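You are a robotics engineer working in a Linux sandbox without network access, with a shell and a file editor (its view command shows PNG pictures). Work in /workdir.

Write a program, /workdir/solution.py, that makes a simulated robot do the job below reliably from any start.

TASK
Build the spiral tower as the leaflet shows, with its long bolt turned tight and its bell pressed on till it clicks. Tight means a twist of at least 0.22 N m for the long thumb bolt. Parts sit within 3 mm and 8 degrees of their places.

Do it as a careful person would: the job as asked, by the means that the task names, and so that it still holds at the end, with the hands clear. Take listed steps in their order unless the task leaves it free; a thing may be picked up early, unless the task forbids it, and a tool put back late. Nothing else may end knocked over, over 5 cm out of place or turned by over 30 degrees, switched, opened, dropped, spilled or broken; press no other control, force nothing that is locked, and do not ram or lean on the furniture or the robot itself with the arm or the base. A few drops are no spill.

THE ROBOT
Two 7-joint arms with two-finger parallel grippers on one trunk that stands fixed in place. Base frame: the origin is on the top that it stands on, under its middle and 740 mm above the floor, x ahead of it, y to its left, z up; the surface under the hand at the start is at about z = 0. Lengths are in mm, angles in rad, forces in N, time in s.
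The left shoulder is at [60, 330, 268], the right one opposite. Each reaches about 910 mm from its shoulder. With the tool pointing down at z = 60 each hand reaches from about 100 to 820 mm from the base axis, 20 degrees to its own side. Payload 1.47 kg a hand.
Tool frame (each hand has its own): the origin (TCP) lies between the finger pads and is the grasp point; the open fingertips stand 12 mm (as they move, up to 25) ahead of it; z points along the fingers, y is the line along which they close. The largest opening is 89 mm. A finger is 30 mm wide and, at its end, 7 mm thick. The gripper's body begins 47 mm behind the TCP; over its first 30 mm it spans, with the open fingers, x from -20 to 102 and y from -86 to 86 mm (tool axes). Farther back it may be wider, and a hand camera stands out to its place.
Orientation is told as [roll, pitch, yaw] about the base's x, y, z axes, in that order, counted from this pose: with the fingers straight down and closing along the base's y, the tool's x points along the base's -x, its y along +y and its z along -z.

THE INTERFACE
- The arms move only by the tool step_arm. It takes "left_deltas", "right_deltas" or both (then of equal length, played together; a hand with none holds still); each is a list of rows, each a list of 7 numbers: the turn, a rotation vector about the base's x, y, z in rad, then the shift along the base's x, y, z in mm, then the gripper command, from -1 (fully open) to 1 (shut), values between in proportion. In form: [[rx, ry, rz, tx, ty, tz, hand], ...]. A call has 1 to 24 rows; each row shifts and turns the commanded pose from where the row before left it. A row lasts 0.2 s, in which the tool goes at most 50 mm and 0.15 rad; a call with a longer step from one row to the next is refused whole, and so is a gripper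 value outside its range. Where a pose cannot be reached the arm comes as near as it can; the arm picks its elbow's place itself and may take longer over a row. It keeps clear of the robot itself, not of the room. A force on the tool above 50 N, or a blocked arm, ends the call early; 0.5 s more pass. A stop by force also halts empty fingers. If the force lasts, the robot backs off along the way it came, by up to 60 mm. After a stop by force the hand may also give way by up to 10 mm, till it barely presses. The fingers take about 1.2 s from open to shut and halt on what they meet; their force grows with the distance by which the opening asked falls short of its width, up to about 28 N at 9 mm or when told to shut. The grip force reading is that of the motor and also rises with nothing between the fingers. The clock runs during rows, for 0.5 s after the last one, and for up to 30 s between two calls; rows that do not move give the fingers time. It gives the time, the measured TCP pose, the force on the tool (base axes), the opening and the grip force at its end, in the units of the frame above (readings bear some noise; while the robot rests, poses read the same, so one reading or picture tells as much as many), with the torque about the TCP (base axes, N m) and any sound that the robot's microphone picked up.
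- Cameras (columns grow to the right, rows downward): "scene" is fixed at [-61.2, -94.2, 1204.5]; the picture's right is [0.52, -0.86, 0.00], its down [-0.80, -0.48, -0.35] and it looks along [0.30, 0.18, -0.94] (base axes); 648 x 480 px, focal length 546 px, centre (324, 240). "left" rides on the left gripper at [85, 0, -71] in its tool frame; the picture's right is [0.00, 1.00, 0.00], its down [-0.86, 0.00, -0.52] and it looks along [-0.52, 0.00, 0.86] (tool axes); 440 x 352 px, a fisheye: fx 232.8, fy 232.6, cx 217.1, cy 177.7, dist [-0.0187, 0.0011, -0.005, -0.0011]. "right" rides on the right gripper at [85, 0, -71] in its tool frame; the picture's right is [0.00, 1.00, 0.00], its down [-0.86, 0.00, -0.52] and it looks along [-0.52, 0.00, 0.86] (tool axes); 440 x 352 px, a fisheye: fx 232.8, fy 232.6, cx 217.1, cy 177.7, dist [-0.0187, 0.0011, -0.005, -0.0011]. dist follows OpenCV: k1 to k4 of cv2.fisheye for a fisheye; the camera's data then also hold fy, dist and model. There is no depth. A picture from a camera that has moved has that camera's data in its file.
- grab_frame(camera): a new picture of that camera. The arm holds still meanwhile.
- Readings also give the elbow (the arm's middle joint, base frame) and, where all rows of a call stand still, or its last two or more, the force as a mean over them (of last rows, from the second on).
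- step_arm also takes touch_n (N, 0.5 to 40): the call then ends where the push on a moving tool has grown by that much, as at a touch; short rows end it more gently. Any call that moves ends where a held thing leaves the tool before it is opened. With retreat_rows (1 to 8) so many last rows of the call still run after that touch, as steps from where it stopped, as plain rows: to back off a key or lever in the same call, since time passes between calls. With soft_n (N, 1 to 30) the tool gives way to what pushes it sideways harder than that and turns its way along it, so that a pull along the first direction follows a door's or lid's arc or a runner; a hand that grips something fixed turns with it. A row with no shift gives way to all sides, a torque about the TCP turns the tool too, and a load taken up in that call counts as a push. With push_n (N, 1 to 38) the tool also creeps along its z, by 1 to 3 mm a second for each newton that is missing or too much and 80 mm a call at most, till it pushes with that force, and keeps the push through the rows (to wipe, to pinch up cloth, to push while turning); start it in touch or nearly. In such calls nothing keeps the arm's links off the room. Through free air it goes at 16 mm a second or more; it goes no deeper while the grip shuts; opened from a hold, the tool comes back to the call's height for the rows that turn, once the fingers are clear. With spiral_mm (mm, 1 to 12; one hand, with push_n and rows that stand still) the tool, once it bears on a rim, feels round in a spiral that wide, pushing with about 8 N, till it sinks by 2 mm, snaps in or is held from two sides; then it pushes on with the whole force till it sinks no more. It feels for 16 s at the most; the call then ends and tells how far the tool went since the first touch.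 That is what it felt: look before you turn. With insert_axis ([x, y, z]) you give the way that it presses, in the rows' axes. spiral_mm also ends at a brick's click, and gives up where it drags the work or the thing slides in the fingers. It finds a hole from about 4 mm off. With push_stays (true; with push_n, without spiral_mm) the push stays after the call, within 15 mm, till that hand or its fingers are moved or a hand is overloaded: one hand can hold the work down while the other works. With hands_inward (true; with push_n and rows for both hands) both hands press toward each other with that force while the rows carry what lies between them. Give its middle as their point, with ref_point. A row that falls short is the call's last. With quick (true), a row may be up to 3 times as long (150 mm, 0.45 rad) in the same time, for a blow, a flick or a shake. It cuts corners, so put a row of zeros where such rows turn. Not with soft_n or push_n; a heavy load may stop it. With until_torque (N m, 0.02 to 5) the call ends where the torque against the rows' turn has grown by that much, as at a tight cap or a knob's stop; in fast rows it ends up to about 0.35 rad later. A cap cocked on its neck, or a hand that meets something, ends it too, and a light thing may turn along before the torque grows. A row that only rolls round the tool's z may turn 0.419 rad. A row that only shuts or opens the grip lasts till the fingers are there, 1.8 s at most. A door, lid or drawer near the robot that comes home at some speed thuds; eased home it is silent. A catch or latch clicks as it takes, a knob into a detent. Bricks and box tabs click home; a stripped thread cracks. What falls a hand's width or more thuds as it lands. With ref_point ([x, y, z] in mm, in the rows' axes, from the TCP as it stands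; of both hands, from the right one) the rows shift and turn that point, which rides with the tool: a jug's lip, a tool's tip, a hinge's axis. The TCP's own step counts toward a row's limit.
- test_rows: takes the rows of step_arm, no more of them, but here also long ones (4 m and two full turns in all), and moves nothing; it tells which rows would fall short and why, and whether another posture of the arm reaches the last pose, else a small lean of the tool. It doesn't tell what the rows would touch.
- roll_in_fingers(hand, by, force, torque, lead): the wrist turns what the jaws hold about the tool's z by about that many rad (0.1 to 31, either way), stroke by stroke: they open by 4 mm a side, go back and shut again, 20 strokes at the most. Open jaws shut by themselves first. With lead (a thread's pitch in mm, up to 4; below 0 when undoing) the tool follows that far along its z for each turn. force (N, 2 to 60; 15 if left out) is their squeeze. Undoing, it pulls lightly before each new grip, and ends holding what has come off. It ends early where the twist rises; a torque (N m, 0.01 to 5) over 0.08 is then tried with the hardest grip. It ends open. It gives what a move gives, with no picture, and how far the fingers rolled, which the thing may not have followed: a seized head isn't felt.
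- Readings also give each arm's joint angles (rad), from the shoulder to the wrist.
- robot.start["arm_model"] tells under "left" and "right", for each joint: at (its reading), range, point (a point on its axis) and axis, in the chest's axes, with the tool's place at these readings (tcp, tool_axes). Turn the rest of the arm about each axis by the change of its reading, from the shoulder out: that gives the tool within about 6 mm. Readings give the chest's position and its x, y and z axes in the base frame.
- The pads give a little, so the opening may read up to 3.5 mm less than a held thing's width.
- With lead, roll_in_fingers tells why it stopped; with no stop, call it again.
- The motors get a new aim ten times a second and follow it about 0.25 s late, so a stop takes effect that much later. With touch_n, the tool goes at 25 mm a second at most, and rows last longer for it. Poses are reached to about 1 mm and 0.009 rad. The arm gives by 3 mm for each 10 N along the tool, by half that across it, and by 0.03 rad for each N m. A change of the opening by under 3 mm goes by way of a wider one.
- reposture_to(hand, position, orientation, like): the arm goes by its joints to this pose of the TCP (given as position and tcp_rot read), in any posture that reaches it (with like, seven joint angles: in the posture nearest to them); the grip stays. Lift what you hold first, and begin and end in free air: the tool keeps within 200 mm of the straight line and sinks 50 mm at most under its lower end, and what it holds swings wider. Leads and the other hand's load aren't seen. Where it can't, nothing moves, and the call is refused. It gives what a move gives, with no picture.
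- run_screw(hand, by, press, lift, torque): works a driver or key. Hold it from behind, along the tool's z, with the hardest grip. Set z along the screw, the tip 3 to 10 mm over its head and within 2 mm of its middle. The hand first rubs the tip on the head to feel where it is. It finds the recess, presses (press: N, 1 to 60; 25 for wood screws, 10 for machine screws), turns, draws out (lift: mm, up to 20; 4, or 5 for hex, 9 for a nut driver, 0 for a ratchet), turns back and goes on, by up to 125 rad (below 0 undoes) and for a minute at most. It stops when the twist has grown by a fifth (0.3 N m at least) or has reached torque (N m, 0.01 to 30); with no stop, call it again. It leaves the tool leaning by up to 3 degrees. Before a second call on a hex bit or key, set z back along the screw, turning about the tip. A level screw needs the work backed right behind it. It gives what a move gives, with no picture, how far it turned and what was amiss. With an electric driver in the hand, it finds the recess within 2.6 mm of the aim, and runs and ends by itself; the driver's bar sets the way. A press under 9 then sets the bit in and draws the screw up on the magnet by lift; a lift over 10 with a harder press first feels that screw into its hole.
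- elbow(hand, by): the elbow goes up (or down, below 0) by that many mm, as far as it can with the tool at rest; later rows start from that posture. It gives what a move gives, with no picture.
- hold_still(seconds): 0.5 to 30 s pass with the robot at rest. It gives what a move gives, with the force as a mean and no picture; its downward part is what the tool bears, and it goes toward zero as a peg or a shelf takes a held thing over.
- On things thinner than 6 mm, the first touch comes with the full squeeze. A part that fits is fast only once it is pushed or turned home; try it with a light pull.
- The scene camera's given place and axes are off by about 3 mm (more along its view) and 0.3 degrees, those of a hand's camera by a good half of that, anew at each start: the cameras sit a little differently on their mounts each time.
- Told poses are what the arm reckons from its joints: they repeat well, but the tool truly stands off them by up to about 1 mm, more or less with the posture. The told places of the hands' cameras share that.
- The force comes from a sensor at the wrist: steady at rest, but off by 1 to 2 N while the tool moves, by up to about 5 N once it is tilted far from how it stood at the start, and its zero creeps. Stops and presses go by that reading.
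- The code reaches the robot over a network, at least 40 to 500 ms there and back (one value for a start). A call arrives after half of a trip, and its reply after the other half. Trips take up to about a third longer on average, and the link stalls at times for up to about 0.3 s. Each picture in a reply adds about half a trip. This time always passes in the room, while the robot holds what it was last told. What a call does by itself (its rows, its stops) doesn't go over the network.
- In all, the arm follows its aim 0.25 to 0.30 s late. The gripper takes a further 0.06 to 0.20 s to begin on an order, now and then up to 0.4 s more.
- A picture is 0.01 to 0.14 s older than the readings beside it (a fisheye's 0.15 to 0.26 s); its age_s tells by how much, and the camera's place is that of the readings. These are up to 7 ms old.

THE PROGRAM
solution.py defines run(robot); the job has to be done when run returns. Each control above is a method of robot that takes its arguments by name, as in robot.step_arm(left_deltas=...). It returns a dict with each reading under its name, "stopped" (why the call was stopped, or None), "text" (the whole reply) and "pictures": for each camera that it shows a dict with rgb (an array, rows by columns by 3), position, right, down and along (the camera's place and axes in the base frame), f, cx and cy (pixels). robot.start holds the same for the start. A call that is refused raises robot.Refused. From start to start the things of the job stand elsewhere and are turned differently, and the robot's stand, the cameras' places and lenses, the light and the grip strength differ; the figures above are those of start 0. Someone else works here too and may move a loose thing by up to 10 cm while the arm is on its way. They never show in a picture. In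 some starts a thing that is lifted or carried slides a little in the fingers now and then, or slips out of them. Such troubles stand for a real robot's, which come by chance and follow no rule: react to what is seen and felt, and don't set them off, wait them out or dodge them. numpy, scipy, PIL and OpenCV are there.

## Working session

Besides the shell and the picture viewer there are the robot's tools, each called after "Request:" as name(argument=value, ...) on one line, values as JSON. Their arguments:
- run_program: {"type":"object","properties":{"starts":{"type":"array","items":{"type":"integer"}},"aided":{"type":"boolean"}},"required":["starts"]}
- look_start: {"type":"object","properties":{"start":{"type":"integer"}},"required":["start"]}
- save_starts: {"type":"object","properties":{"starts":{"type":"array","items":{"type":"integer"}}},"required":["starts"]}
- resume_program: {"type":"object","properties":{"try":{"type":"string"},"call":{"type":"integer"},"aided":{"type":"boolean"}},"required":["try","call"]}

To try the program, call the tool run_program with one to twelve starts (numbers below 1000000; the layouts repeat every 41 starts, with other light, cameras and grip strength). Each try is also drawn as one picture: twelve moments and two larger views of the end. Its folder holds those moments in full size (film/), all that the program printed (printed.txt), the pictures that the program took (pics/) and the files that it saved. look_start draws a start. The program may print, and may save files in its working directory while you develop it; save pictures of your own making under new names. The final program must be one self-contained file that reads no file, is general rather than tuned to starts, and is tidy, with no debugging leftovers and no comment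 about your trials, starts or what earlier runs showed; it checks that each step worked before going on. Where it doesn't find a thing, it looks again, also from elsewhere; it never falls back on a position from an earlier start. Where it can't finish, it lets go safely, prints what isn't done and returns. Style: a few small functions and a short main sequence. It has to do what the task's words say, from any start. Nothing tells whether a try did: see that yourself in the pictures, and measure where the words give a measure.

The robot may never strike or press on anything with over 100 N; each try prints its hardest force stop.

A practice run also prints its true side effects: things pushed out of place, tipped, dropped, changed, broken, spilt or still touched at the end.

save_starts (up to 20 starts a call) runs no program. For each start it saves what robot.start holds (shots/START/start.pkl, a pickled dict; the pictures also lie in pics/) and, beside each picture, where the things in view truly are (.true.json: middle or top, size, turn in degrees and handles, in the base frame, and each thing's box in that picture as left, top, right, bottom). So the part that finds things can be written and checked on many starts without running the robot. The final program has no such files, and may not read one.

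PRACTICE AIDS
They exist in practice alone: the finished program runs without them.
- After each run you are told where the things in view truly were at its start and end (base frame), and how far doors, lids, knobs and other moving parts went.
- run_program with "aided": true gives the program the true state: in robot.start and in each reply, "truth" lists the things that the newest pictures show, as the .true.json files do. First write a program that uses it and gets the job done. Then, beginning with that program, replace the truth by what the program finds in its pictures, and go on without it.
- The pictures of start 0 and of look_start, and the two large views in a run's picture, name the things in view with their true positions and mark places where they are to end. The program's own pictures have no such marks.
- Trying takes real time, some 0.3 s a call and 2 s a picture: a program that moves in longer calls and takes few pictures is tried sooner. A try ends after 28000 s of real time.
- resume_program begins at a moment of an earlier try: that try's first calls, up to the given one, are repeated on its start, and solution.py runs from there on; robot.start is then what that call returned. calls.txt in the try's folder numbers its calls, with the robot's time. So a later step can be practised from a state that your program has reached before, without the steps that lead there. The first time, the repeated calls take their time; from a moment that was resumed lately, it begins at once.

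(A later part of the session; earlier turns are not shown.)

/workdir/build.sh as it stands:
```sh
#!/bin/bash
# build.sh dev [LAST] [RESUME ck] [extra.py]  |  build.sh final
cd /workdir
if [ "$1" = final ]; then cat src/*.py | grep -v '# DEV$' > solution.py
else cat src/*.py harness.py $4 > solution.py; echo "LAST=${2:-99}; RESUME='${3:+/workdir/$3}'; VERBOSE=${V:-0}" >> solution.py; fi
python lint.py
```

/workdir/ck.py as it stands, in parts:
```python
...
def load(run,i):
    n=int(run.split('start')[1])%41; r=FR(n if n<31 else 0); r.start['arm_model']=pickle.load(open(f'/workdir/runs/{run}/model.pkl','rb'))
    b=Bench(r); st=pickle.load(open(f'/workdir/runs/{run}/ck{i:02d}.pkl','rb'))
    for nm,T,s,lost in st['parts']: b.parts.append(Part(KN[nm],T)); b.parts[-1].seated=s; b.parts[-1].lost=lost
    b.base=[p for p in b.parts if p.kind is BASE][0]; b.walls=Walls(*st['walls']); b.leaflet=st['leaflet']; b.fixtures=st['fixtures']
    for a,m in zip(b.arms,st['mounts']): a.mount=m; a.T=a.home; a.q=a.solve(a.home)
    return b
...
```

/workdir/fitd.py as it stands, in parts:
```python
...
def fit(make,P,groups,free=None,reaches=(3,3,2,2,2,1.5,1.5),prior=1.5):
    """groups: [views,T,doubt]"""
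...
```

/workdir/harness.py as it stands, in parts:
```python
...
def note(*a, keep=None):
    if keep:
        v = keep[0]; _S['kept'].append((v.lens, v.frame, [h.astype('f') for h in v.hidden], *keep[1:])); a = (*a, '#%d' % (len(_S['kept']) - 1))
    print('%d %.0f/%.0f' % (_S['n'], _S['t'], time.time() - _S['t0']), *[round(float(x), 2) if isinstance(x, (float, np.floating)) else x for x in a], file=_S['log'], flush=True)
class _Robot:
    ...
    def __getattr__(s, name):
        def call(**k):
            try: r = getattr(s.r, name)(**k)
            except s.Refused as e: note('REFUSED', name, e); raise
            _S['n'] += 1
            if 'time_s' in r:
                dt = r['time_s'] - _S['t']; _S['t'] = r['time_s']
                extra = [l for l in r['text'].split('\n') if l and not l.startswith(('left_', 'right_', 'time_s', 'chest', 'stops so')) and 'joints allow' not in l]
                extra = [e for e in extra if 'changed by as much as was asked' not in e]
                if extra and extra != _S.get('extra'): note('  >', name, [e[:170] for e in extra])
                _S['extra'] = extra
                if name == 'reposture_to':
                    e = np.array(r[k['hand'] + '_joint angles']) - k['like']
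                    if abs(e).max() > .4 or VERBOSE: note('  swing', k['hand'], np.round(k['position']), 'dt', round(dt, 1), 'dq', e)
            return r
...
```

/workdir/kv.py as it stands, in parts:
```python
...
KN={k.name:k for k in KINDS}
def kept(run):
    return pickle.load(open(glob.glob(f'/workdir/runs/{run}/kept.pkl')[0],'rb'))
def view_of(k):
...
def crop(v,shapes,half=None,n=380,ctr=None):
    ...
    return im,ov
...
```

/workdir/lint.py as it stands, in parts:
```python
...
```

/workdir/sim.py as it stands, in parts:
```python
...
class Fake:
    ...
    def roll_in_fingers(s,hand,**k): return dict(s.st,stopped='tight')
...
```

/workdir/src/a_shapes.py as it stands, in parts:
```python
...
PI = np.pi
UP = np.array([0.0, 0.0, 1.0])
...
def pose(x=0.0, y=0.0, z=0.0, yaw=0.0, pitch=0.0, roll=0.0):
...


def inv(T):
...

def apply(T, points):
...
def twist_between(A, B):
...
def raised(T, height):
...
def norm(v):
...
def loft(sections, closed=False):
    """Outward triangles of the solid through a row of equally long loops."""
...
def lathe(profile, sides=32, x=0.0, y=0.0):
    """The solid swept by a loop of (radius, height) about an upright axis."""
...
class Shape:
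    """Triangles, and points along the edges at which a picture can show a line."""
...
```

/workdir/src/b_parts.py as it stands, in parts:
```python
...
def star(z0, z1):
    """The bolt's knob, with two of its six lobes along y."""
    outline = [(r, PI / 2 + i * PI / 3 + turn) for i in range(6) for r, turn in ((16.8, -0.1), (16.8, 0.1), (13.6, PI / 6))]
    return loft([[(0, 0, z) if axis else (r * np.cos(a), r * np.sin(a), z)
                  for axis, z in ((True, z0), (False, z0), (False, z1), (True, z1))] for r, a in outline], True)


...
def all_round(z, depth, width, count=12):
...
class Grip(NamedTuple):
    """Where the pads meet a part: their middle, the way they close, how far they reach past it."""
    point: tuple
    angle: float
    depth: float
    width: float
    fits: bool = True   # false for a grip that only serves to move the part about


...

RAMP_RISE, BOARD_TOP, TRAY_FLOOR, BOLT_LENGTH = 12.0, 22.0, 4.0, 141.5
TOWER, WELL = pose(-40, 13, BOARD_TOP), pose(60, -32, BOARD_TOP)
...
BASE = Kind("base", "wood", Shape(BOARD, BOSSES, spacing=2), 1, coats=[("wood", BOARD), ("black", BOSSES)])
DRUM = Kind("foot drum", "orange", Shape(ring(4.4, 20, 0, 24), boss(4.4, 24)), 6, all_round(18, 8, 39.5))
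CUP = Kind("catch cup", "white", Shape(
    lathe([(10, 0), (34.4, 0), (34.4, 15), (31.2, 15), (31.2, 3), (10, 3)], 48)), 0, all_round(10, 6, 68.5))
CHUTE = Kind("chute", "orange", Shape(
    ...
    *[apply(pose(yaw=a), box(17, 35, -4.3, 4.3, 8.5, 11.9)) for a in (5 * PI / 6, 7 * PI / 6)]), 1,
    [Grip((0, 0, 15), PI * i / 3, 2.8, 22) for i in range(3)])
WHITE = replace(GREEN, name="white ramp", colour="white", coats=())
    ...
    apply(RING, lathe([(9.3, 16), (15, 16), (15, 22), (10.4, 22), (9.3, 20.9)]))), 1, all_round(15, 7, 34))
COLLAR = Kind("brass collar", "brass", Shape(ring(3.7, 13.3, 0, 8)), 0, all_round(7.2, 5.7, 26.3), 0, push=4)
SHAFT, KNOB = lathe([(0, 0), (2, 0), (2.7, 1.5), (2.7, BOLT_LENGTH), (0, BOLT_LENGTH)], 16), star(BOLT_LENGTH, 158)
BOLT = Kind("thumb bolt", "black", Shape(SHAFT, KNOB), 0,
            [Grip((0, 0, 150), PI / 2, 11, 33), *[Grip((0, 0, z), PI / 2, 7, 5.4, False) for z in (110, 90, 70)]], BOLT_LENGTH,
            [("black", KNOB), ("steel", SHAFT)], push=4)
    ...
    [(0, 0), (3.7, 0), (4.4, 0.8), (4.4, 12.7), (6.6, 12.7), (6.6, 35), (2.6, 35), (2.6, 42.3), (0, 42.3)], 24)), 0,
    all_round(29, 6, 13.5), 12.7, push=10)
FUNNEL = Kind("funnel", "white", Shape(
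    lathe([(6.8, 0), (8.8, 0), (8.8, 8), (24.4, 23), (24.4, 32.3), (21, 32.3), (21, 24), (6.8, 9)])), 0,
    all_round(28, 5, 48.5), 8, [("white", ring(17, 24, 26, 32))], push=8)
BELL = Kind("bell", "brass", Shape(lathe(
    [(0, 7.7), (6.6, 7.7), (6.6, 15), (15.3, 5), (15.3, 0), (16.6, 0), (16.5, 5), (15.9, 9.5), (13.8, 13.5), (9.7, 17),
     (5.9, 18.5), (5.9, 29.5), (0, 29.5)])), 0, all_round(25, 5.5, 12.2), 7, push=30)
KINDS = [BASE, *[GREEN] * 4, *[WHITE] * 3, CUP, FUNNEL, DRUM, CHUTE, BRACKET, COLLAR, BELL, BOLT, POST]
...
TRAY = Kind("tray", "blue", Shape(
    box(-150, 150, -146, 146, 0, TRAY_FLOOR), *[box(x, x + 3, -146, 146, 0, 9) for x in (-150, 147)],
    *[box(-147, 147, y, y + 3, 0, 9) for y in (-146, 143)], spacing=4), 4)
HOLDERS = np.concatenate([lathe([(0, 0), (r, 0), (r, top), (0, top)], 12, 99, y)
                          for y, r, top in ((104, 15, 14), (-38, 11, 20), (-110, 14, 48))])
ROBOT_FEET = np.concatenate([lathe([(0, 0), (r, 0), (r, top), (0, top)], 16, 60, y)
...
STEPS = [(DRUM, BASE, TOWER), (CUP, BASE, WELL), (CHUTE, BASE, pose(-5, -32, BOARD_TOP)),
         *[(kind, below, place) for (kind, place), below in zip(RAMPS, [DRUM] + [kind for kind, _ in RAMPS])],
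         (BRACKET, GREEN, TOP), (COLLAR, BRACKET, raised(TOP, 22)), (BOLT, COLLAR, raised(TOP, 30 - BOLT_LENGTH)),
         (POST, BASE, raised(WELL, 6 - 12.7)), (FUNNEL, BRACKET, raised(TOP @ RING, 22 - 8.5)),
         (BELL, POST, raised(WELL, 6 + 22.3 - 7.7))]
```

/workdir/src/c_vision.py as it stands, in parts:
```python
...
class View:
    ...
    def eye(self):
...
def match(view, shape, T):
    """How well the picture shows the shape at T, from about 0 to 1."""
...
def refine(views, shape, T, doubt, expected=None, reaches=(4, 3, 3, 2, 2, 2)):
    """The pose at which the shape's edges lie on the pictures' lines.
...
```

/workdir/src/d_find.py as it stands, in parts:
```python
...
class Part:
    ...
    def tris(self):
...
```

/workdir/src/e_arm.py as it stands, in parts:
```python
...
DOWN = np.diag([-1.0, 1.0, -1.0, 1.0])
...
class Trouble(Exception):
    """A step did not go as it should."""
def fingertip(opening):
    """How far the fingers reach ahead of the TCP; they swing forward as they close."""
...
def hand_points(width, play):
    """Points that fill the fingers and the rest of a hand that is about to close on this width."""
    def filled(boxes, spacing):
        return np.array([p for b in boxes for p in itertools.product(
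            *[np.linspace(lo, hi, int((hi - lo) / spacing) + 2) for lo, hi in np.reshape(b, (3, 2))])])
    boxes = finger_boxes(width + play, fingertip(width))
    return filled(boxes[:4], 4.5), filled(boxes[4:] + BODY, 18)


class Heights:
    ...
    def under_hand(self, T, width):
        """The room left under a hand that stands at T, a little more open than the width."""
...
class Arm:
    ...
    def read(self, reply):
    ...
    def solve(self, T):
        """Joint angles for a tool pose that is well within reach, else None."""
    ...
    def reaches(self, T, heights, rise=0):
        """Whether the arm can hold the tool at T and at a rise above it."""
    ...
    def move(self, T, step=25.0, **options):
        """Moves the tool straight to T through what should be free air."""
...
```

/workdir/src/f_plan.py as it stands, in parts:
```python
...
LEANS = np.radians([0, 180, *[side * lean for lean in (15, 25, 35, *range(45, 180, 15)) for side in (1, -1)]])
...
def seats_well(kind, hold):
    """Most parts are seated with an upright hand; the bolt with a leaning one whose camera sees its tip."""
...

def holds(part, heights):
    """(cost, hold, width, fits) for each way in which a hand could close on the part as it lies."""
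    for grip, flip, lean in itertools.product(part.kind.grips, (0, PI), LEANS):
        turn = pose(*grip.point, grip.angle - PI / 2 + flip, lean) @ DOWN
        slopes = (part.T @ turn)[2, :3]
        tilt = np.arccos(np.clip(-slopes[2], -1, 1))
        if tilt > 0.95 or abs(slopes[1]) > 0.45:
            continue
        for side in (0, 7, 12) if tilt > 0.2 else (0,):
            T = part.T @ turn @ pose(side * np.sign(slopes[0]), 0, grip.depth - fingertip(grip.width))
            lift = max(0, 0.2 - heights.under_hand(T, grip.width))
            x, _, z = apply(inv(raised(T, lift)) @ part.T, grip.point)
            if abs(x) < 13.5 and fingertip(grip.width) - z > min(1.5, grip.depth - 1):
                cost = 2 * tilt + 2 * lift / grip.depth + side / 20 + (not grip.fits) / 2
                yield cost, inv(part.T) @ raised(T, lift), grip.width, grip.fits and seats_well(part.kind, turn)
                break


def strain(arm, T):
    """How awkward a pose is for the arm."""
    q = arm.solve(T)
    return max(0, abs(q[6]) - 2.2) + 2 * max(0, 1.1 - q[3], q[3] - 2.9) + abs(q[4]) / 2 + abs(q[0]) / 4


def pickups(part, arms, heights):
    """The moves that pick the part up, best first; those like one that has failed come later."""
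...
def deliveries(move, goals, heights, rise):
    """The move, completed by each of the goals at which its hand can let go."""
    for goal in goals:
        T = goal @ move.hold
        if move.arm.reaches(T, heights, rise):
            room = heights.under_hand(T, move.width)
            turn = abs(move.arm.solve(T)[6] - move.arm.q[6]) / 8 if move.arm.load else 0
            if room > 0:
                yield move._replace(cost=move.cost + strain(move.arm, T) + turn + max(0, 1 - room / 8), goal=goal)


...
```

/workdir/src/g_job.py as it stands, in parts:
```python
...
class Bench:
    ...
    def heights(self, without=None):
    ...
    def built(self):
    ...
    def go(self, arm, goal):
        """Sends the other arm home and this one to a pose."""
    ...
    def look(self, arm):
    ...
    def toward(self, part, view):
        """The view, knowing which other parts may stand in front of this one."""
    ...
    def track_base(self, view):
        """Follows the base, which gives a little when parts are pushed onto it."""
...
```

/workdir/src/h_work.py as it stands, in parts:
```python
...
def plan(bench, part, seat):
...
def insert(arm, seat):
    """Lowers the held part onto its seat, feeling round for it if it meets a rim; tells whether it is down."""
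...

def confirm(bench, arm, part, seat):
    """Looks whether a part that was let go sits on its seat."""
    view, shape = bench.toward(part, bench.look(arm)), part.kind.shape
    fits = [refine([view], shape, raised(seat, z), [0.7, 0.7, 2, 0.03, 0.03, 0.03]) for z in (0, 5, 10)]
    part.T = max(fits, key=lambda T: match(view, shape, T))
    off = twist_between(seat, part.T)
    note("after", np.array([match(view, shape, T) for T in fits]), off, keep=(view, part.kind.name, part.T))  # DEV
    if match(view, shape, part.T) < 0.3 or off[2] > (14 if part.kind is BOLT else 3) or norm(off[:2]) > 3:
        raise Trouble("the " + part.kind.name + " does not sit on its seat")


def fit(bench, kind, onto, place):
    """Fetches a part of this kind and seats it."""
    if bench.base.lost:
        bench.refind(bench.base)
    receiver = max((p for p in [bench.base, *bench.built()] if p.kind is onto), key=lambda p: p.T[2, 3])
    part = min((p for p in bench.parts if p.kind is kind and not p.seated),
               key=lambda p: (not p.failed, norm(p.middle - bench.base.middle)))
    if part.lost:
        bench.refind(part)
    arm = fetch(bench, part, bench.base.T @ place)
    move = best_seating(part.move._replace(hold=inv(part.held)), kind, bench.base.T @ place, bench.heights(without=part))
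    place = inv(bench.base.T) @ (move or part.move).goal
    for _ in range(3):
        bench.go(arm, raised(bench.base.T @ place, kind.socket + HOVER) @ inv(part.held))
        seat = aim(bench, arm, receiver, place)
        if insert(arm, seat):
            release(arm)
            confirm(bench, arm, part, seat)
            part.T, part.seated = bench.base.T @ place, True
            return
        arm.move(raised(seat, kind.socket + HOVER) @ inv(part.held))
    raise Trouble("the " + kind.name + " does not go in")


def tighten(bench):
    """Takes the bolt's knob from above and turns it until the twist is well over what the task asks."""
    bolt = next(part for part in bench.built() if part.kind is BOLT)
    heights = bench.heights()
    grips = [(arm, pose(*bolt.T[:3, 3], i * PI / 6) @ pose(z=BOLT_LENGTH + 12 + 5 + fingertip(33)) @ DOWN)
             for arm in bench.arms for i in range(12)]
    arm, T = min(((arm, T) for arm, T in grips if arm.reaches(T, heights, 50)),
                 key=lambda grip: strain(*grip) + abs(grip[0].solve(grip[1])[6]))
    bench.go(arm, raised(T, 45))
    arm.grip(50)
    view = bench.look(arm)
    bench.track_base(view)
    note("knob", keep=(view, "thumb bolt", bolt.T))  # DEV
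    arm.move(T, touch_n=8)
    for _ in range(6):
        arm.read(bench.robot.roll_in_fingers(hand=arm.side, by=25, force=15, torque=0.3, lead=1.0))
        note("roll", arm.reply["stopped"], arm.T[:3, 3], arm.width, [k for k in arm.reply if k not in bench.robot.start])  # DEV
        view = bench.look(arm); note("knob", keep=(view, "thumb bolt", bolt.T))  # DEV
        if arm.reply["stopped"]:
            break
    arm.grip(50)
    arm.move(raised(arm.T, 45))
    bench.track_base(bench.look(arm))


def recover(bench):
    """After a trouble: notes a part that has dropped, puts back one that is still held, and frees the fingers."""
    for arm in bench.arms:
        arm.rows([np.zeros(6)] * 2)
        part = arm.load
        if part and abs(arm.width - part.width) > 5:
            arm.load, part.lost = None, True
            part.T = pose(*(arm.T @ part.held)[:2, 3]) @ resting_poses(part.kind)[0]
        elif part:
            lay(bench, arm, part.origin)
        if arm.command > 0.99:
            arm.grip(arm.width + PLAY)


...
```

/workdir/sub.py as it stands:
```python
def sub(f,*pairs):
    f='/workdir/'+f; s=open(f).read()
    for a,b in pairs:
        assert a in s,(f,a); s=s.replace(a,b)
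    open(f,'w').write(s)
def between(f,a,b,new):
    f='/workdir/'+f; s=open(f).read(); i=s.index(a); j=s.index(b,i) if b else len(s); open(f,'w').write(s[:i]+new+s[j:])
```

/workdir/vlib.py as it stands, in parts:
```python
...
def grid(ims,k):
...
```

View /workdir/tmp/k.png

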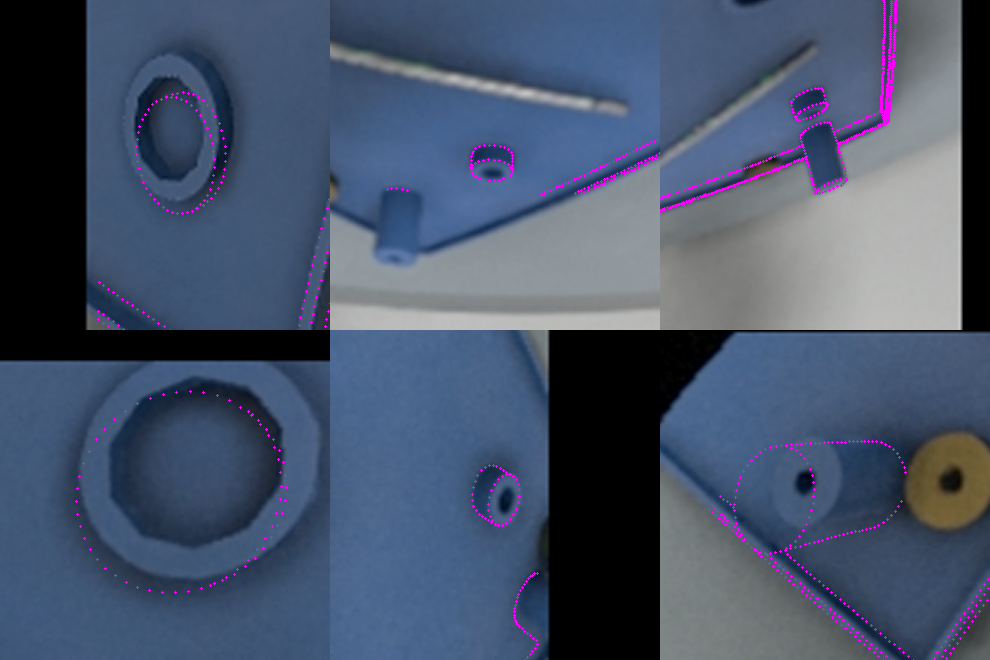

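```bash
cd /workdir; python - <<'E'
from sub import *
sub('src/b_parts.py',("all_round(7.2, 5.7, 26.3), 0, push=4","all_round(4.5, 3.5, 26.3), 0, push=4"),
("[Grip((0, 0, 15), PI * i / 3, 2.8, 22) for i in range(3)])","[Grip((0, 0, 7.5), PI / 2, 4.5, 36), *all_round(14.6, 2.4, 22, 3)])"),
("((104, 15, 14), (-38, 11, 20), (-110, 14, 48))","((104, 14, 11), (-40, 10, 15), (-106, 11, 42))"),
('"""Where the pads meet a part: their middle, the way they close, how far they reach past it."""','"""Where the pads meet a part: the middle of that line, the way they close, and half the line\'s length."""'),
("all_round(18, 8, 39.5)","all_round(16, 8, 39.5)"),("all_round(10, 6, 68.5)","all_round(9, 6, 68.5)"),
("all_round(29, 6, 13.5)","all_round(28, 7, 13.5)"),("all_round(28, 5, 48.5)","all_round(27.3, 5, 48.5)"),("all_round(25, 5.5, 12.2)","all_round(24.5, 5, 12.2)"))
between('src/f_plan.py','def holds(','def strain(','''def bite(grip, hold):
    """How far the line that a grip touches reaches into the pads of a hand that holds the part so."""
    x, _, z = apply(inv(hold), grip.point + np.outer(np.linspace(-1, 1, 5), grip.depth * UP)).T
    return np.minimum(fingertip(grip.width) - z, 1.5 * (15 - abs(x))).max()


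def holds(part, heights):
    """(cost, hold, width, fits) for each way in which a hand could close on the part as it lies."""
    for grip, flip, lean in itertools.product(part.kind.grips, (0, PI), LEANS):
        turn = pose(*grip.point, grip.angle - PI / 2 + flip, lean) @ DOWN
        slopes = (part.T @ turn)[2, :3]
        tilt = np.arccos(np.clip(-slopes[2], -1, 1))
        options = []
        for side in (0, 5, -5, 9, -9, 12, -12) if tilt < 0.95 and abs(slopes[1]) < 0.45 else ():
            T = part.T @ turn @ pose(side, 0, grip.depth - fingertip(grip.width))
            hold = inv(part.T) @ raised(T, max(0, 0.2 - heights.under_hand(T, grip.width)))
            if bite(grip, hold) > 4:
                cost = 2 * tilt + 7 / bite(grip, hold) + abs(side) / 40 + (not grip.fits) / 2
                options.append((cost, hold, grip.width, grip.fits and seats_well(part.kind, turn)))
        if options:
            yield min(options, key=lambda option: option[0])


''')
sub('src/e_arm.py',("Points that fill the fingers","Points that fill the fingers"))
E
cat > tmp/t1.py <<'E'
import sys; sys.path.insert(0,'/workdir')
from ck import *
os.environ['DBG']='1'
for run,i,j in (('013_start14',12,12),('013_start25',11,11),('013_start25',11,12),('013_start25',3,3),('013_start25',4,4),('013_start25',9,9),('013_start14',9,9),('013_start14',11,11)):
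    b=load(run,i); k,_,place=STEPS[j]; p=[p for p in b.parts if p.kind is k and not p.seated][0]; t=time.time()
    print(k.name,sorted([(round(float(c),2),int(f),w) for c,_,w,f in holds(p,b.heights())])[:8],round(time.time()-t,1)); t=time.time()
    try: plan(b,p,b.base.T@place)
    except Trouble as e: print(e)
    print('   t',round(time.time()-t,1))
E
OMP_NUM_THREADS=1 python tmp/t1.py
```

```text
thumb bolt [(1.68, 0, 5.4), (1.68, 0, 5.4), (2.0, 0, 5.4), (2.12, 0, 5.4), (2.38, 0, 5.4), (2.38, 0, 5.4), (2.68, 0, 5.4), (2.74, 0, 5.4)] 0.1
plan left 5.9859840377456095 False [17.73  0.   97.3 ] [-0.87 -0.    0.5 ] [462.18 129.53   2.55]
   t 1.0
brass collar [] 0.2
no grip suits the brass collar
   t 0.4
thumb bolt [(0.82, 0, 33), (0.82, 0, 33), (0.91, 0, 33), (0.91, 0, 33), (1.27, 0, 33), (1.27, 0, 33), (1.39, 0, 33), (1.39, 0, 33)] 0.1
plan right 2.3224586696503007 False [ 13.49  -0.   150.  ] [-1.  0. -0.] [463.04 -17.97   2.55]
   t 0.5
green ramp [(1.0, 1, 36), (1.0, 1, 36), (1.46, 1, 22), (1.46, 1, 22), (1.46, 1, 22), (1.46, 1, 22), (1.46, 1, 22), (1.46, 1, 22)] 0.1
plan left 2.422558790102743 True [-0.   -0.   37.16] [-0. -0. -1.] [339.43  73.08  45.98]
   t 0.1
white ramp [(1.0, 1, 36), (1.46, 1, 22), (1.46, 1, 22), (1.46, 1, 22), (1.46, 1, 22), (1.46, 1, 22), (1.94, 0, 36), (1.94, 0, 36)] 0.1
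plan left 2.3543658240466723 True [-0.   -0.   37.16] [ 0. -0. -1.] [339.82  71.81  57.99]
   t 0.1
green ramp [(1.0, 1, 36), (1.0, 1, 36), (1.46, 1, 22), (1.46, 1, 22), (1.46, 1, 22), (1.46, 1, 22), (1.46, 1, 22), (1.46, 1, 22)] 0.1
plan left 2.4233992538617652 True [-0.   -0.   37.16] [-0. -0. -1.] [338.56  72.43 117.95]
   t 0.1
green ramp [(1.0, 1, 36), (1.46, 1, 22), (1.46, 1, 22), (1.46, 1, 22), (1.46, 1, 22), (1.46, 1, 22), (1.86, 1, 36), (1.98, 0, 36)] 0.1
plan left 4.465094990541271 False [13.81 -0.   27.52] [-0.26 -0.   -0.97] [ 355.31 -351.56    0.  ]
   t 0.3
brass collar [(1.98, 0, 26.3), (1.98, 0, 26.3), (2.4, 0, 26.3), (2.4, 0, 26.3), (2.93, 0, 26.3), (2.93, 0, 26.3), (3.09, 0, 26.3), (3.09, 0, 26.3)] 0.2
plan right 3.9230229464711917 False [ 0.6   0.35 28.09] [-0.22 -0.13 -0.97] [ 380. -112.    4.]
   t 1.4
```

```bash
cd /workdir; python - <<'E'
from sub import *
sub('src/f_plan.py',("7 / bite(grip, hold)","10 / bite(grip, hold)"),("max(0, 1 - room / 8)","max(0, 1 - room / 8) / 2"))
import pickle,glob,numpy as np
from dev import *
for f in glob.glob('runs/013*/ck*.pkl'):
    st=pickle.load(open(f,'rb')); fx=st['fixtures']
    for i,t in enumerate(fx):
        if t.shape==TRAY.shape.tris.shape:
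            A=TRAY.shape.tris.reshape(-1,3); M=np.linalg.lstsq(np.c_[A,np.ones(len(A))],t.reshape(-1,3),rcond=None)[0]; T=np.eye(4); T[:3]=M.T
        elif t.shape==HOLDERS.shape: fx[i]=apply(T,HOLDERS)
    pickle.dump(st,open(f,'wb'))
E
OMP_NUM_THREADS=1 python tmp/t1.py | cut -c1-150
```

```text
thumb bolt [(2.11, 0, 5.4), (2.11, 0, 5.4), (2.34, 0, 5.4), (2.52, 0, 5.4), (2.83, 0, 5.4), (2.83, 0, 5.4), (3.09, 0, 5.4), (3.12, 0, 5.4)] 0.1
plan left 5.965363733175088 False [17.73  0.   97.3 ] [-0.87 -0.    0.5 ] [462.18 129.53   2.55]
   t 1.1
brass collar [(1.55, 1, 26.3), (1.55, 1, 26.3), (1.65, 1, 26.3), (1.65, 1, 26.3), (2.35, 0, 26.3), (2.35, 0, 26.3), (2.56, 0, 26.3), (2.56, 0, 26.3)] 
plan right 2.967883278131968 True [ 0.    5.   25.84] [-0. -0. -1.] [339.64  72.02 151.95]
   t 0.3
thumb bolt [(1.09, 0, 33), (1.09, 0, 33), (1.15, 0, 33), (1.15, 0, 33), (1.51, 0, 33), (1.51, 0, 33), (1.62, 0, 33), (1.62, 0, 33)] 0.1
plan right 2.3287417209185217 False [ 13.49  -0.   150.  ] [-1.  0. -0.] [463.04 -17.97   2.55]
   t 0.5
green ramp [(1.34, 1, 36), (1.34, 1, 36), (2.08, 1, 22), (2.08, 1, 22), (2.08, 1, 22), (2.08, 1, 22), (2.08, 1, 22), (2.08, 1, 22)] 0.1
plan left 2.679310600810126 True [ 9.    0.   27.26] [-0. -0. -1.] [339.43  73.08  45.98]
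   t 0.1
white ramp [(1.34, 1, 36), (2.08, 1, 22), (2.08, 1, 22), (2.08, 1, 22), (2.08, 1, 22), (2.08, 1, 22), (2.42, 0, 36), (2.42, 0, 36)] 0.1
plan left 2.979395384953993 True [-0.   -0.   37.16] [ 0. -0. -1.] [339.82  71.81  57.99]
   t 0.1
green ramp [(1.34, 1, 36), (1.34, 1, 36), (2.08, 1, 22), (2.08, 1, 22), (2.08, 1, 22), (2.08, 1, 22), (2.08, 1, 22), (2.08, 1, 22)] 0.1
plan left 3.0485664196265834 True [-0.   -0.   37.16] [-0. -0. -1.] [338.56  72.43 117.95]
   t 0.1
green ramp [(1.34, 1, 36), (2.08, 1, 22), (2.08, 1, 22), (2.08, 1, 22), (2.08, 1, 22), (2.08, 1, 22), (2.5, 0, 36), (2.5, 0, 36)] 0.1
plan left 4.504615889146349 False [13.81 -0.   27.52] [-0.26 -0.   -0.97] [ 355.31 -351.56    0.  ]
   t 0.4
brass collar [(1.43, 1, 26.3), (1.43, 1, 26.3), (1.55, 1, 26.3), (1.55, 1, 26.3), (1.55, 1, 26.3), (1.55, 1, 26.3), (2.35, 0, 26.3), (2.35, 0, 26.3)] 
plan right 2.90895496523214 True [-0.    0.   25.84] [-0. -0. -1.] [284.18 198.13 152.08]
   t 0.4
```

```bash
cd /workdir; cat > tmp/t3.py <<'E'
import sys; sys.path.insert(0,'/workdir')
from ck import *
b=load('013_start25',9); k,_,place=STEPS[9]; p=[p for p in b.parts if p.kind is k and not p.seated][0]; H=b.heights(); C=b.heights(without=p); seat=b.base.T@place
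for m in pickups(p,b.arms,H):
    if m.fits:
        T=seat@m.hold; print(m.arm.side,round(m.cost,2),m.width,m.hold[:3,0],m.arm.reaches(T,C,30),round(C.under_hand(T,m.width),1), m.arm.solve(T))
E
OMP_NUM_THREADS=1 python tmp/t3.py | cut -c1-150
```

```text
left 2.11 36 [ 1. -0. -0.] True -5.7 [ 0.77 -0.2   0.    2.51  0.    0.83 -2.13]
left 2.86 22 [0.87 0.5  0.  ] True 12.2 [ 0.75 -0.2   0.    2.48  0.    0.86 -1.62]
left 2.86 22 [ 0.87 -0.5   0.  ] True 12.2 [ 0.75 -0.2   0.    2.48  0.    0.86 -2.67]
left 2.86 22 [-0.  1.  0.] True 12.2 [ 0.75 -0.2   0.    2.48  0.    0.86 -0.58]
left 2.86 22 [-0. -1.  0.] True 12.2 [ 0.75 -0.2   0.    2.48  0.    0.86  2.57]
left 3.09 22 [-0.87  0.5   0.  ] True 12.2 [ 0.75 -0.2   0.    2.48  0.    0.86  0.47]
left 3.47 22 [-0.87 -0.5   0.  ] True 12.2 [ 0.75 -0.2   0.    2.48  0.    0.86  1.52]
```

```bash
cd /workdir; python - <<'E'
from sub import *
sub('src/b_parts.py',("[Grip((0, 0, 7.5), PI / 2, 4.5, 36), *all_round(14.6, 2.4, 22, 3)])",
"[Grip((-18.6 * np.cos(a), -18.6 * np.sin(a), 7), a, 5, 73.2) for a in np.radians([0, 20, -20, 40, -40])]\n    + all_round(14.6, 2.4, 22, 3))"))
E
OMP_NUM_THREADS=1 python tmp/t1.py | cut -c1-130 | tail -15; ./build.sh dev 99 runs/013_start25/ck11.pkl
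```

```text
green ramp [(1.0, 1, 73.2), (1.0, 1, 73.2), (1.13, 1, 73.2), (1.13, 1, 73.2), (1.13, 1, 73.2), (1.13, 1, 73.2), (1.13, 1, 73.2), (
plan left 1.9561762134203926 True [-18.6    0.    19.57] [-0. -0. -1.] [339.43  73.08  45.98]
   t 0.3
white ramp [(1.0, 1, 73.2), (1.0, 1, 73.2), (1.13, 1, 73.2), (1.13, 1, 73.2), (1.13, 1, 73.2), (1.13, 1, 73.2), (1.13, 1, 73.2), (
plan left 2.418632492942578 True [-17.46  -8.13  19.57] [ 0. -0. -1.] [339.82  71.81  57.99]
   t 0.3
green ramp [(1.0, 1, 73.2), (1.0, 1, 73.2), (1.13, 1, 73.2), (1.13, 1, 73.2), (1.13, 1, 73.2), (1.13, 1, 73.2), (1.13, 1, 73.2), (
plan left 2.4532517885950442 True [-17.46  -8.13  19.57] [-0. -0. -1.] [338.56  72.43 117.95]
   t 0.3
green ramp [(1.0, 1, 73.2), (1.0, 1, 73.2), (1.0, 1, 73.2), (1.34, 1, 73.2), (1.34, 1, 73.2), (1.74, 0, 73.2), (1.74, 0, 73.2), (1
plan right 3.463607764944691 False [-12.16 -14.45  21.12] [-0.17  0.2  -0.97] [ 364.44 -227.31    4.  ]
   t 0.7
brass collar [(1.43, 1, 26.3), (1.43, 1, 26.3), (1.55, 1, 26.3), (1.55, 1, 26.3), (1.55, 1, 26.3), (1.55, 1, 26.3), (2.35, 0, 26.3
plan right 2.90895496523214 True [-0.    0.   25.84] [-0. -0. -1.] [284.18 198.13 152.08]
   t 0.4
```

Request:
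resume_program(try="013_start25", call=418)

```text
start 25: the program ran to its end; ended at 784 s after 179 calls; force stops 0; side effects: none; picture: runs/015_start25/film.png
truly, at the start (base frame, mm): spiral tower base middle [298.0, 76.0, 14.0], turned -166.0 degrees; foot drum middle [191.0, -285.0, 15.0], turned 149.0 degrees; catch cup middle [270.0, -479.0, 8.0], turned 147.0 degrees; run-out chute middle [477.0, -29.0, 17.0], turned 30.0 degrees; spiral ramp middle [248.0, 292.0, 15.0], turned 97.0 degrees; spiral ramp middle [344.0, 446.0, 15.0], turned 2.0 degrees; spiral ramp middle [333.0, -144.0, 16.0], turned -73.0 degrees; spiral ramp middle [455.0, 314.0, 15.0], turned 4.0 degrees; spiral ramp middle [441.0, 454.0, 15.0], turned 7.0 degrees; spiral ramp middle [170.0, 436.0, 12.0], turned -74.0 degrees; spiral ramp middle [359.0, 304.0, 15.0], turned 3.0 degrees; funnel bracket middle [295.0, -354.0, 15.0], turned -59.0 degrees; brass collar middle [425.0, -387.0, 8.0], turned 163.0 degrees; ball funnel middle [475.0, 44.0, 16.0], turned 97.0 degrees; bell post middle [628.0, -274.0, 22.0], turned -68.0 degrees; long thumb bolt middle [403.0, -264.0, 13.0], turned -66.0 degrees
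truly, at the end (base frame, mm): spiral tower base middle [297.0, 75.0, 14.0], turned -166.0 degrees; foot drum middle [339.0, 73.0, 37.0], turned 135.0 degrees; catch cup middle [231.0, 92.0, 30.0], turned -109.0 degrees; run-out chute middle [294.0, 108.0, 39.0], turned -165.0 degrees; spiral ramp middle [357.0, 77.0, 57.0], turned -165.0 degrees; spiral ramp middle [323.0, 68.0, 93.0], turned 15.0 degrees; spiral ramp middle [357.0, 77.0, 81.0], turned -165.0 degrees; spiral ramp middle [323.0, 68.0, 69.0], turned 15.0 degrees; spiral ramp middle [356.0, 78.0, 128.0], turned -164.0 degrees; spiral ramp middle [322.0, 69.0, 116.0], turned 15.0 degrees; spiral ramp middle [357.0, 78.0, 105.0], turned -165.0 degrees; funnel bracket middle [355.0, 58.0, 140.0], turned -164.0 degrees; brass collar middle [339.0, 73.0, 155.0], turned -142.0 degrees; ball funnel middle [475.0, 44.0, 16.0], turned 97.0 degrees; bell post middle [628.0, -274.0, 22.0], turned -68.0 degrees; long thumb bolt middle [340.0, 73.0, 105.0], turned -139.0 degrees
FAILED step 12 Trouble('the fingers missed the thumb bolt')
```

```bash
cd /workdir; W=175 ./lg 015_start25 | head -48
```

```text
418 0/0 === step 11 brass collar
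418 0/0 plan right 2.97 True [ 0.    5.   25.84] [-0. -0. -1.] [339.64  72.02 151.95]
423 567/6 locate brass collar [0.72 0.69] [ 424.88 -387.73    4.  ] [-1.22 -0.05 -0.   -0.   -0.    0.  ] #0
423 567/6 plan right 2.31 True [-0.    5.   25.84] [-0.  0. -1.] [339.64  72.02 151.95]
429 575/12 down None [-0.06 -0.27  0.36  0.01 -0.01  0.  ] [-0.5, 0.0, -0.1]
432 577/15 gripped 24.9 0.57 [ 0.85 -0.6  -0.02  0.    0.    0.  ] #1
436 582/21 in hand 24.9 0.47 [-0.2  -0.45  0.97  0.01  0.01 -0.  ] #2
436 582/21 base 0.73 332 [-0.11  0.27 -0.  ]
436 582/21 aim 0.75 165 [-0.11  0.56  0.61] #3
439 585/25 insert None [-0.19 -0.15  0.22  0.01  0.    0.01] [-1.2, -0.7, 2.1]
443 588/31 after [0.49 0.19 0.1 ] [ 0.    0.47  0.06 -0.02 -0.02  0.  ] #4
443 588/31 === step 12 thumb bolt
443 588/31 plan right 2.33 False [ 13.49  -0.   150.  ] [-1.  0. -0.] [463.04 -17.97   2.55]
447 594/37 locate thumb bolt [0.61 0.61] [ 470.06 -235.44    4.33] [-4.41 -4.4  -2.22 -0.01 -0.03 -0.01] #5
447 594/37 plan right 1.84 False [ 15.6    0.   150.14] [-1.  0. -0.] [463.37 -18.69   2.55]
453 602/43 down None [ 0.07  0.03 -0.15 -0.   -0.   -0.01] [-0.8, 0.0, 0.4]
456 604/45 gripped 33.7 0.58 [-1.37 -1.42 -0.26 -0.01  0.    0.  ] #6
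461 609/50 in hand 33.7 0.56 [-0.23  0.94  0.18 -0.01 -0.    0.  ] #7
465 616/56 plan left 4.04 True [ 11.74  -0.   159.74] [-0.71  0.   -0.71] [339.55  72.07  18.44]
471 625/64 locate thumb bolt [0.68 0.63] [471.05 -15.42   2.55] [ 7.68  3.27 -0.    0.   -0.    0.  ] #8
471 625/64 plan left 3.48 True [ 11.77  -0.   159.74] [-0.71  0.   -0.71] [339.55  72.07  18.44]
479 635/71 down None [-0.01  0.95 -0.01 -0.01  0.    0.  ] [-0.4, -0.2, 0.0]
482 637/74 gripped 34.1 0.7 [-0.48  0.17 -0.48  0.01  0.   -0.  ] #9
486 644/82 in hand 34.1 0.61 [ 2.04  0.46 -0.7   0.01 -0.    0.03] #10
486 644/82 base 0.68 82 [ 1.36 -0.59  0.29]
486 644/82 aim 0.63 125 [-0.77  0.94 -0.  ] #11
493 661/108 insert stopped in row 18 (left hand): the force on the tool changed [ 1.   -1.01  7.17  0.   -0.    0.  ] [2.1, -3.2, -1.4]
497 664/114 after [0.11 0.04 0.19] [ 0.01  0.01  9.69 -0.   -0.01  0.01] #12
497 664/114 TROUBLE the thumb bolt does not sit on its seat
499 666/116 plan right 3.45 True [  3.64   0.   163.92] [-0.57  0.   -0.82] [340.92  71.69  18.44]
505 673/122 locate thumb bolt [0.54 0.5  0.45 0.44] [337.93  74.86  22.02] [-2.23  2.23 -6.11  0.    0.   -0.05] #13
505 673/122 plan right 2.98 True [  3.64  -0.   163.92] [-0.57  0.   -0.82] [340.92  71.69  18.44]
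513 684/129 down None [ 0.11  0.73  0.25  0.    0.01 -0.  ] [-1.5, 0.0, -0.5]
516 686/135 gripped 33.7 0.14 [-2.49 -2.74  0.03 -0.    0.   -0.04] #14
516 686/135 TROUBLE the fingers missed the thumb bolt
519 689/143 plan right 3.93 True [ -3.64   0.   163.92] [ 0.57 -0.   -0.82] [340.92  71.69  18.44]
525 697/150 locate thumb bolt [0.44 0.39] [344.79  67.98  22.02] [ 6.85 -6.88  0.   -0.   -0.   -0.02] #15
525 697/150 plan right 3.43 True [ -3.64   0.   163.92] [ 0.57  0.   -0.82] [340.92  71.69  18.44]
533 707/156 down None [-0.22  0.45 -0.61  0.   -0.    0.  ] [-0.1, -0.1, 0.1]
536 709/163 gripped 33.7 0.2 [ 3.76  2.04  0.18 -0.   -0.   -0.02] #16
536 709/163 TROUBLE the fingers missed the thumb bolt
539 712/174 plan left 4.35 True [  3.64   0.   163.92] [-0.57  0.   -0.82] [340.92  71.69  18.44]
545 721/181 locate thumb bolt [0.47 0.45] [338.4   75.25  22.02] [-6.39  7.26  0.    0.    0.    0.02] #17
545 721/181 plan left 3.84 True [  3.64   0.   163.92] [-0.57  0.   -0.82] [340.92  71.69  18.44]
553 732/187 down None [-0.24  0.66 -0.35 -0.    0.    0.  ] [-1.0, 0.1, 0.9]
556 734/196 gripped 33.7 0.17 [ 2.54  3.2   0.05  0.    0.   -0.02] #18
556 734/196 TROUBLE the fingers missed the thumb bolt
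559 737/204 plan right 5.27 True [  3.64   0.   163.92] [-0.57  0.   -0.82] [340.92  71.69  18.44]
```

```bash
cd /workdir; cat > tmp/t4.py <<'E'
import sys; sys.path.insert(0,'/workdir')
from kv import *
K=kept(sys.argv[1]); ims=[]
for i in map(int,sys.argv[2:]):
    v=view_of(K[i]); T=K[i][4]; ims+=crop(v,[(KN[K[i][3]].shape,T)],half=85,n=340,ctr=apply(T,(0,0,135 if K[i][3]=='thumb bolt' else 10)))
cv2.imwrite('/workdir/tmp/k.png',vlib.grid(ims,4))
E
OMP_NUM_THREADS=1 python tmp/t4.py 015_start25 10 12 13 14
```

```text
(no output)
```

View /workdir/tmp/k.png

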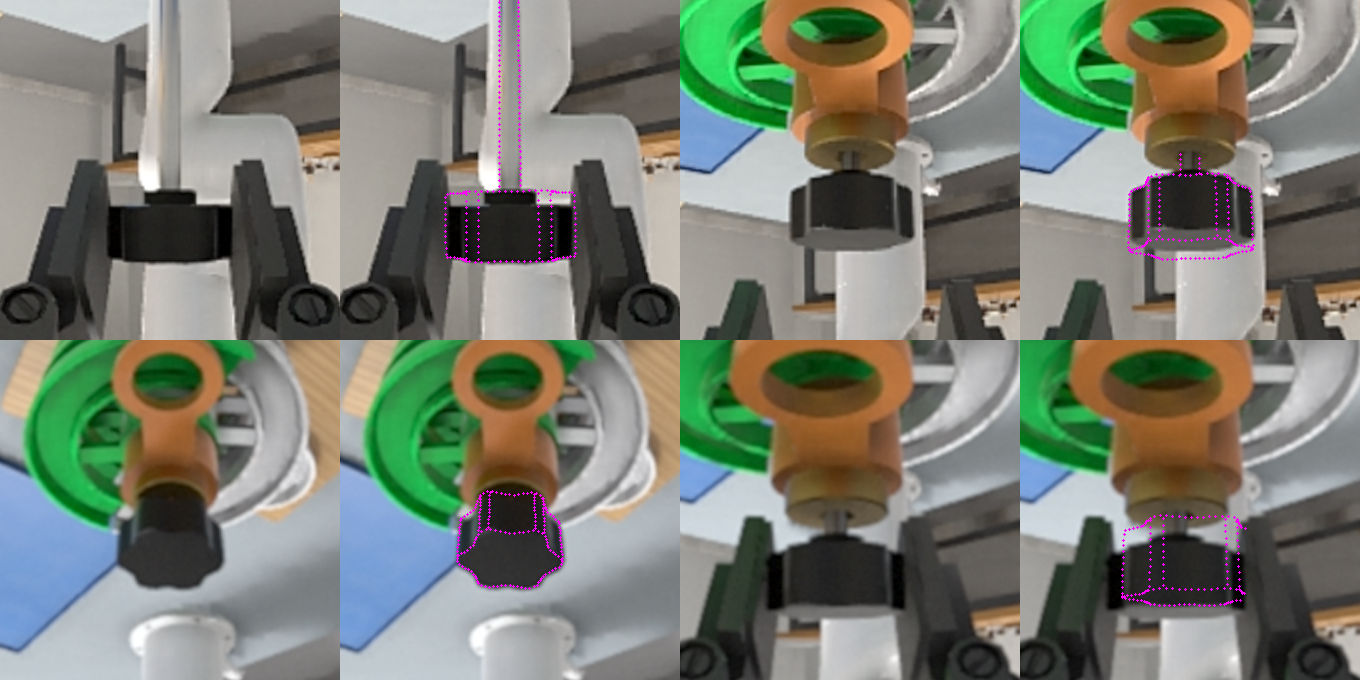

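```bash
cd /workdir; cat > tmp/t5.py <<'E'
import sys; sys.path.insert(0,'/workdir')
from fitd import *
K=kept('015_start25')
def bolt(R,r,w,z0,z1,zn,rn,rs):
    o=[(q,PI/2+i*PI/3+t) for i in range(6) for q,t in ((R,-w/17),(R,w/17),(r,PI/6))]
    st=loft([[(0,0,z) if ax else (q*np.cos(a),q*np.sin(a),z) for ax,z in ((1,z0),(0,z0),(0,z1),(1,z1))] for q,a in o],True)
    return Shape(lathe([(0,0),(2,0),(rs,1.5),(rs,zn),(0,zn)],16),lathe([(0,zn),(rn,zn),(rn,z0),(0,z0)],16),st)
P=dict(R=16.8,r=13.6,w=1.7,z0=145,z1=158,zn=141.5,rn=6.3,rs=2.7)
G=[[[view_of(K[i])],K[i][4],[2,2,2,.02,.02,.1]] for i in (5,6,7,8,9,10)]
s=fit(bolt,P,G)
cv2.imwrite('tmp/k.png',vlib.grid([crop(g[0][0],[(s,g[1])],half=70,n=330,ctr=apply(g[1],(0,0,140)))[1] for g in G],3))
E
OMP_NUM_THREADS=1 python tmp/t5.py
```

```text
{'R': '17.0±0.2', 'r': '13.8±0.2', 'w': '1.4±0.1', 'z0': '144.8±0.6', 'z1': '158.1±0.6', 'zn': '140.9±0.6', 'rn': '6.6±0.2', 'rs': '2.5±0.0'} [0.46, 0.48, 0.45, 0.71, 0.71, 0.68]
```

View /workdir/tmp/k.png

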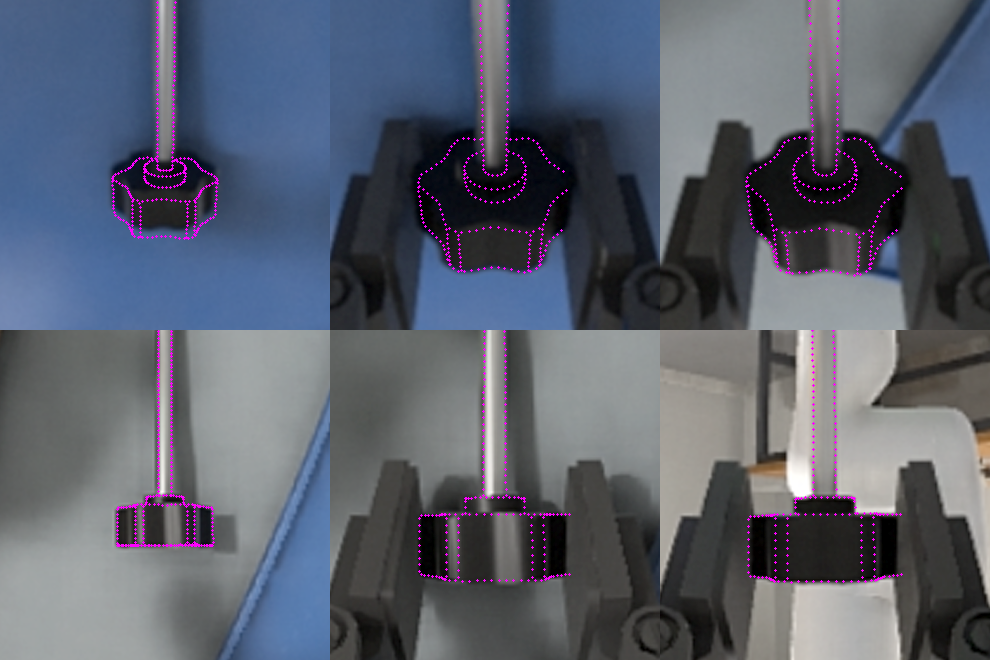

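```bash
cd /workdir; python - <<'E'
from sub import *
sub('src/b_parts.py',("((16.8, -0.1), (16.8, 0.1), (13.6, PI / 6))","((17, -0.085), (17, 0.085), (13.8, PI / 6))"),("4.0, 141.5","4.0, 141.0"),
("SHAFT, KNOB = lathe([(0, 0), (2, 0), (2.7, 1.5), (2.7, BOLT_LENGTH), (0, BOLT_LENGTH)], 16), star(BOLT_LENGTH, 158)",
"SHAFT = lathe([(0, 0), (2, 0), (2.5, 1.5), (2.5, BOLT_LENGTH), (0, BOLT_LENGTH)], 16)\nKNOB = np.concatenate([lathe([(0, BOLT_LENGTH), (6.6, BOLT_LENGTH), (6.6, 145), (0, 145)], 16), star(145, 158)])"),
("[Grip((0, 0, 150), PI / 2, 11, 33), *[Grip((0, 0, z), PI / 2, 7, 5.4, False)","[Grip((0, 0, 151), PI / 2, 10, 33), *[Grip((0, 0, z), PI / 2, 7, 5, False)"))
between('src/h_work.py','def confirm(','def fit(','''def confirm(bench, arm, part, seat):
    """Looks whether a part that was let go sits on its seat."""
    view, shape = bench.look(arm), part.kind.shape
    view = bench.toward(part, view)
    fits = [refine([view], shape, T, [0.7, 0.7, 2, 0.03, 0.03, 0.03]) for T in (part.T, seat, raised(seat, 5), raised(seat, 10))]
    part.T = max(fits, key=lambda T: match(view, shape, T))
    off = twist_between(seat, part.T)
    note("after", np.array([match(view, shape, T) for T in fits]), off, keep=(view, part.kind.name, part.T))  # DEV
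    if match(view, shape, part.T) < 0.3 or off[2] > (14 if part.kind is BOLT else 3) or norm(off[:2]) > 3:
        raise Trouble("the " + part.kind.name + " does not sit on its seat")


''')
sub('src/h_work.py',("            part.T, part.seated = bench.base.T @ place, True\n",
"            part.T, part.seated = part.T if kind is BOLT else bench.base.T @ place, True\n"))
between('src/h_work.py','def tighten(','def recover(','''def tighten(bench):
    """Takes the bolt's knob from above and turns it until the twist is well over what the task asks."""
    bolt = next(part for part in bench.built() if part.kind is BOLT)
    heights, knob = bench.heights(), apply(bolt.T, (0, 0, 147 + fingertip(33)))
    grips = [(arm, pose(*knob, i * PI / 6) @ DOWN) for arm in bench.arms for i in range(12)]
    arm, T = min(((arm, T) for arm, T in grips if arm.reaches(T, heights, 50)),
                 key=lambda grip: strain(*grip) + abs(grip[0].solve(grip[1])[6]))
    bench.go(arm, raised(T, 45))
    arm.grip(50)
    view = bench.look(arm)
    bench.track_base(view)
    note("knob", match(view, BOLT.shape, bolt.T), keep=(view, "thumb bolt", bolt.T))  # DEV
    arm.move(T, touch_n=8)
    for _ in range(6):
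        arm.read(bench.robot.roll_in_fingers(hand=arm.side, by=25, force=15, torque=0.3, lead=0.8))
        note("roll", arm.reply["stopped"], arm.T[:3, 3], arm.width, arm.reply[arm.side + "_wrist_torque"], {k: v for k, v in arm.reply.items() if k not in bench.robot.start})  # DEV
        view = bench.look(arm); note("knob", keep=(view, "thumb bolt", bolt.T))  # DEV
        if arm.reply["stopped"]:
            break
    arm.grip(50)
    arm.move(raised(arm.T, 45))
    bench.track_base(bench.look(arm))


''')
sub('harness.py',("[e[:170] for e in extra]","[e[:170 if name != 'roll_in_fingers' else 600] for e in extra]"))
E
./build.sh dev 99 runs/013_start25/ck11.pkl
```

```text
(no output)
```

Request:
resume_program(try="013_start25", call=418)

```text
start 25: the program ran to its end; ended at 1143 s after 296 calls; force stops 0; side effects: none; picture: runs/016_start25/film.png
truly, at the start (base frame, mm): spiral tower base middle [298.0, 76.0, 14.0], turned -166.0 degrees; foot drum middle [191.0, -285.0, 15.0], turned 149.0 degrees; catch cup middle [270.0, -479.0, 8.0], turned 147.0 degrees; run-out chute middle [477.0, -29.0, 17.0], turned 30.0 degrees; spiral ramp middle [248.0, 292.0, 15.0], turned 97.0 degrees; spiral ramp middle [344.0, 446.0, 15.0], turned 2.0 degrees; spiral ramp middle [333.0, -144.0, 16.0], turned -73.0 degrees; spiral ramp middle [455.0, 314.0, 15.0], turned 4.0 degrees; spiral ramp middle [441.0, 454.0, 15.0], turned 7.0 degrees; spiral ramp middle [170.0, 436.0, 12.0], turned -74.0 degrees; spiral ramp middle [359.0, 304.0, 15.0], turned 3.0 degrees; funnel bracket middle [295.0, -354.0, 15.0], turned -59.0 degrees; brass collar middle [425.0, -387.0, 8.0], turned 163.0 degrees; ball funnel middle [475.0, 44.0, 16.0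], turned 97.0 degrees; bell post middle [628.0, -274.0, 22.0], turned -68.0 degrees; long thumb bolt middle [403.0, -264.0, 13.0], turned -66.0 degrees
truly, at the end (base frame, mm): spiral tower base middle [297.0, 74.0, 14.0], turned -166.0 degrees; foot drum middle [339.0, 71.0, 37.0], turned 134.0 degrees; catch cup middle [232.0, 90.0, 30.0], turned -109.0 degrees; run-out chute middle [294.0, 106.0, 39.0], turned -166.0 degrees; spiral ramp middle [356.0, 75.0, 57.0], turned -166.0 degrees; spiral ramp middle [322.0, 67.0, 93.0], turned 15.0 degrees; spiral ramp middle [356.0, 75.0, 81.0], turned -166.0 degrees; spiral ramp middle [322.0, 67.0, 69.0], turned 14.0 degrees; spiral ramp middle [356.0, 76.0, 129.0], turned -164.0 degrees; spiral ramp middle [322.0, 67.0, 117.0], turned 15.0 degrees; spiral ramp middle [356.0, 76.0, 105.0], turned -165.0 degrees; funnel bracket middle [355.0, 56.0, 141.0], turned -164.0 degrees; brass collar middle [339.0, 71.0, 156.0], turned -141.0 degrees; ball funnel middle [371.0, 39.0, 160.0], turned 111.0 degrees; bell post middle [231.0, 91.0, 36.0], turned -13.0 degrees; long thumb bolt middle [339.0, 71.0, 99.0], turned 136.0 degrees
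FAILED step 16 Trouble('the fingers met something at the bell')
```

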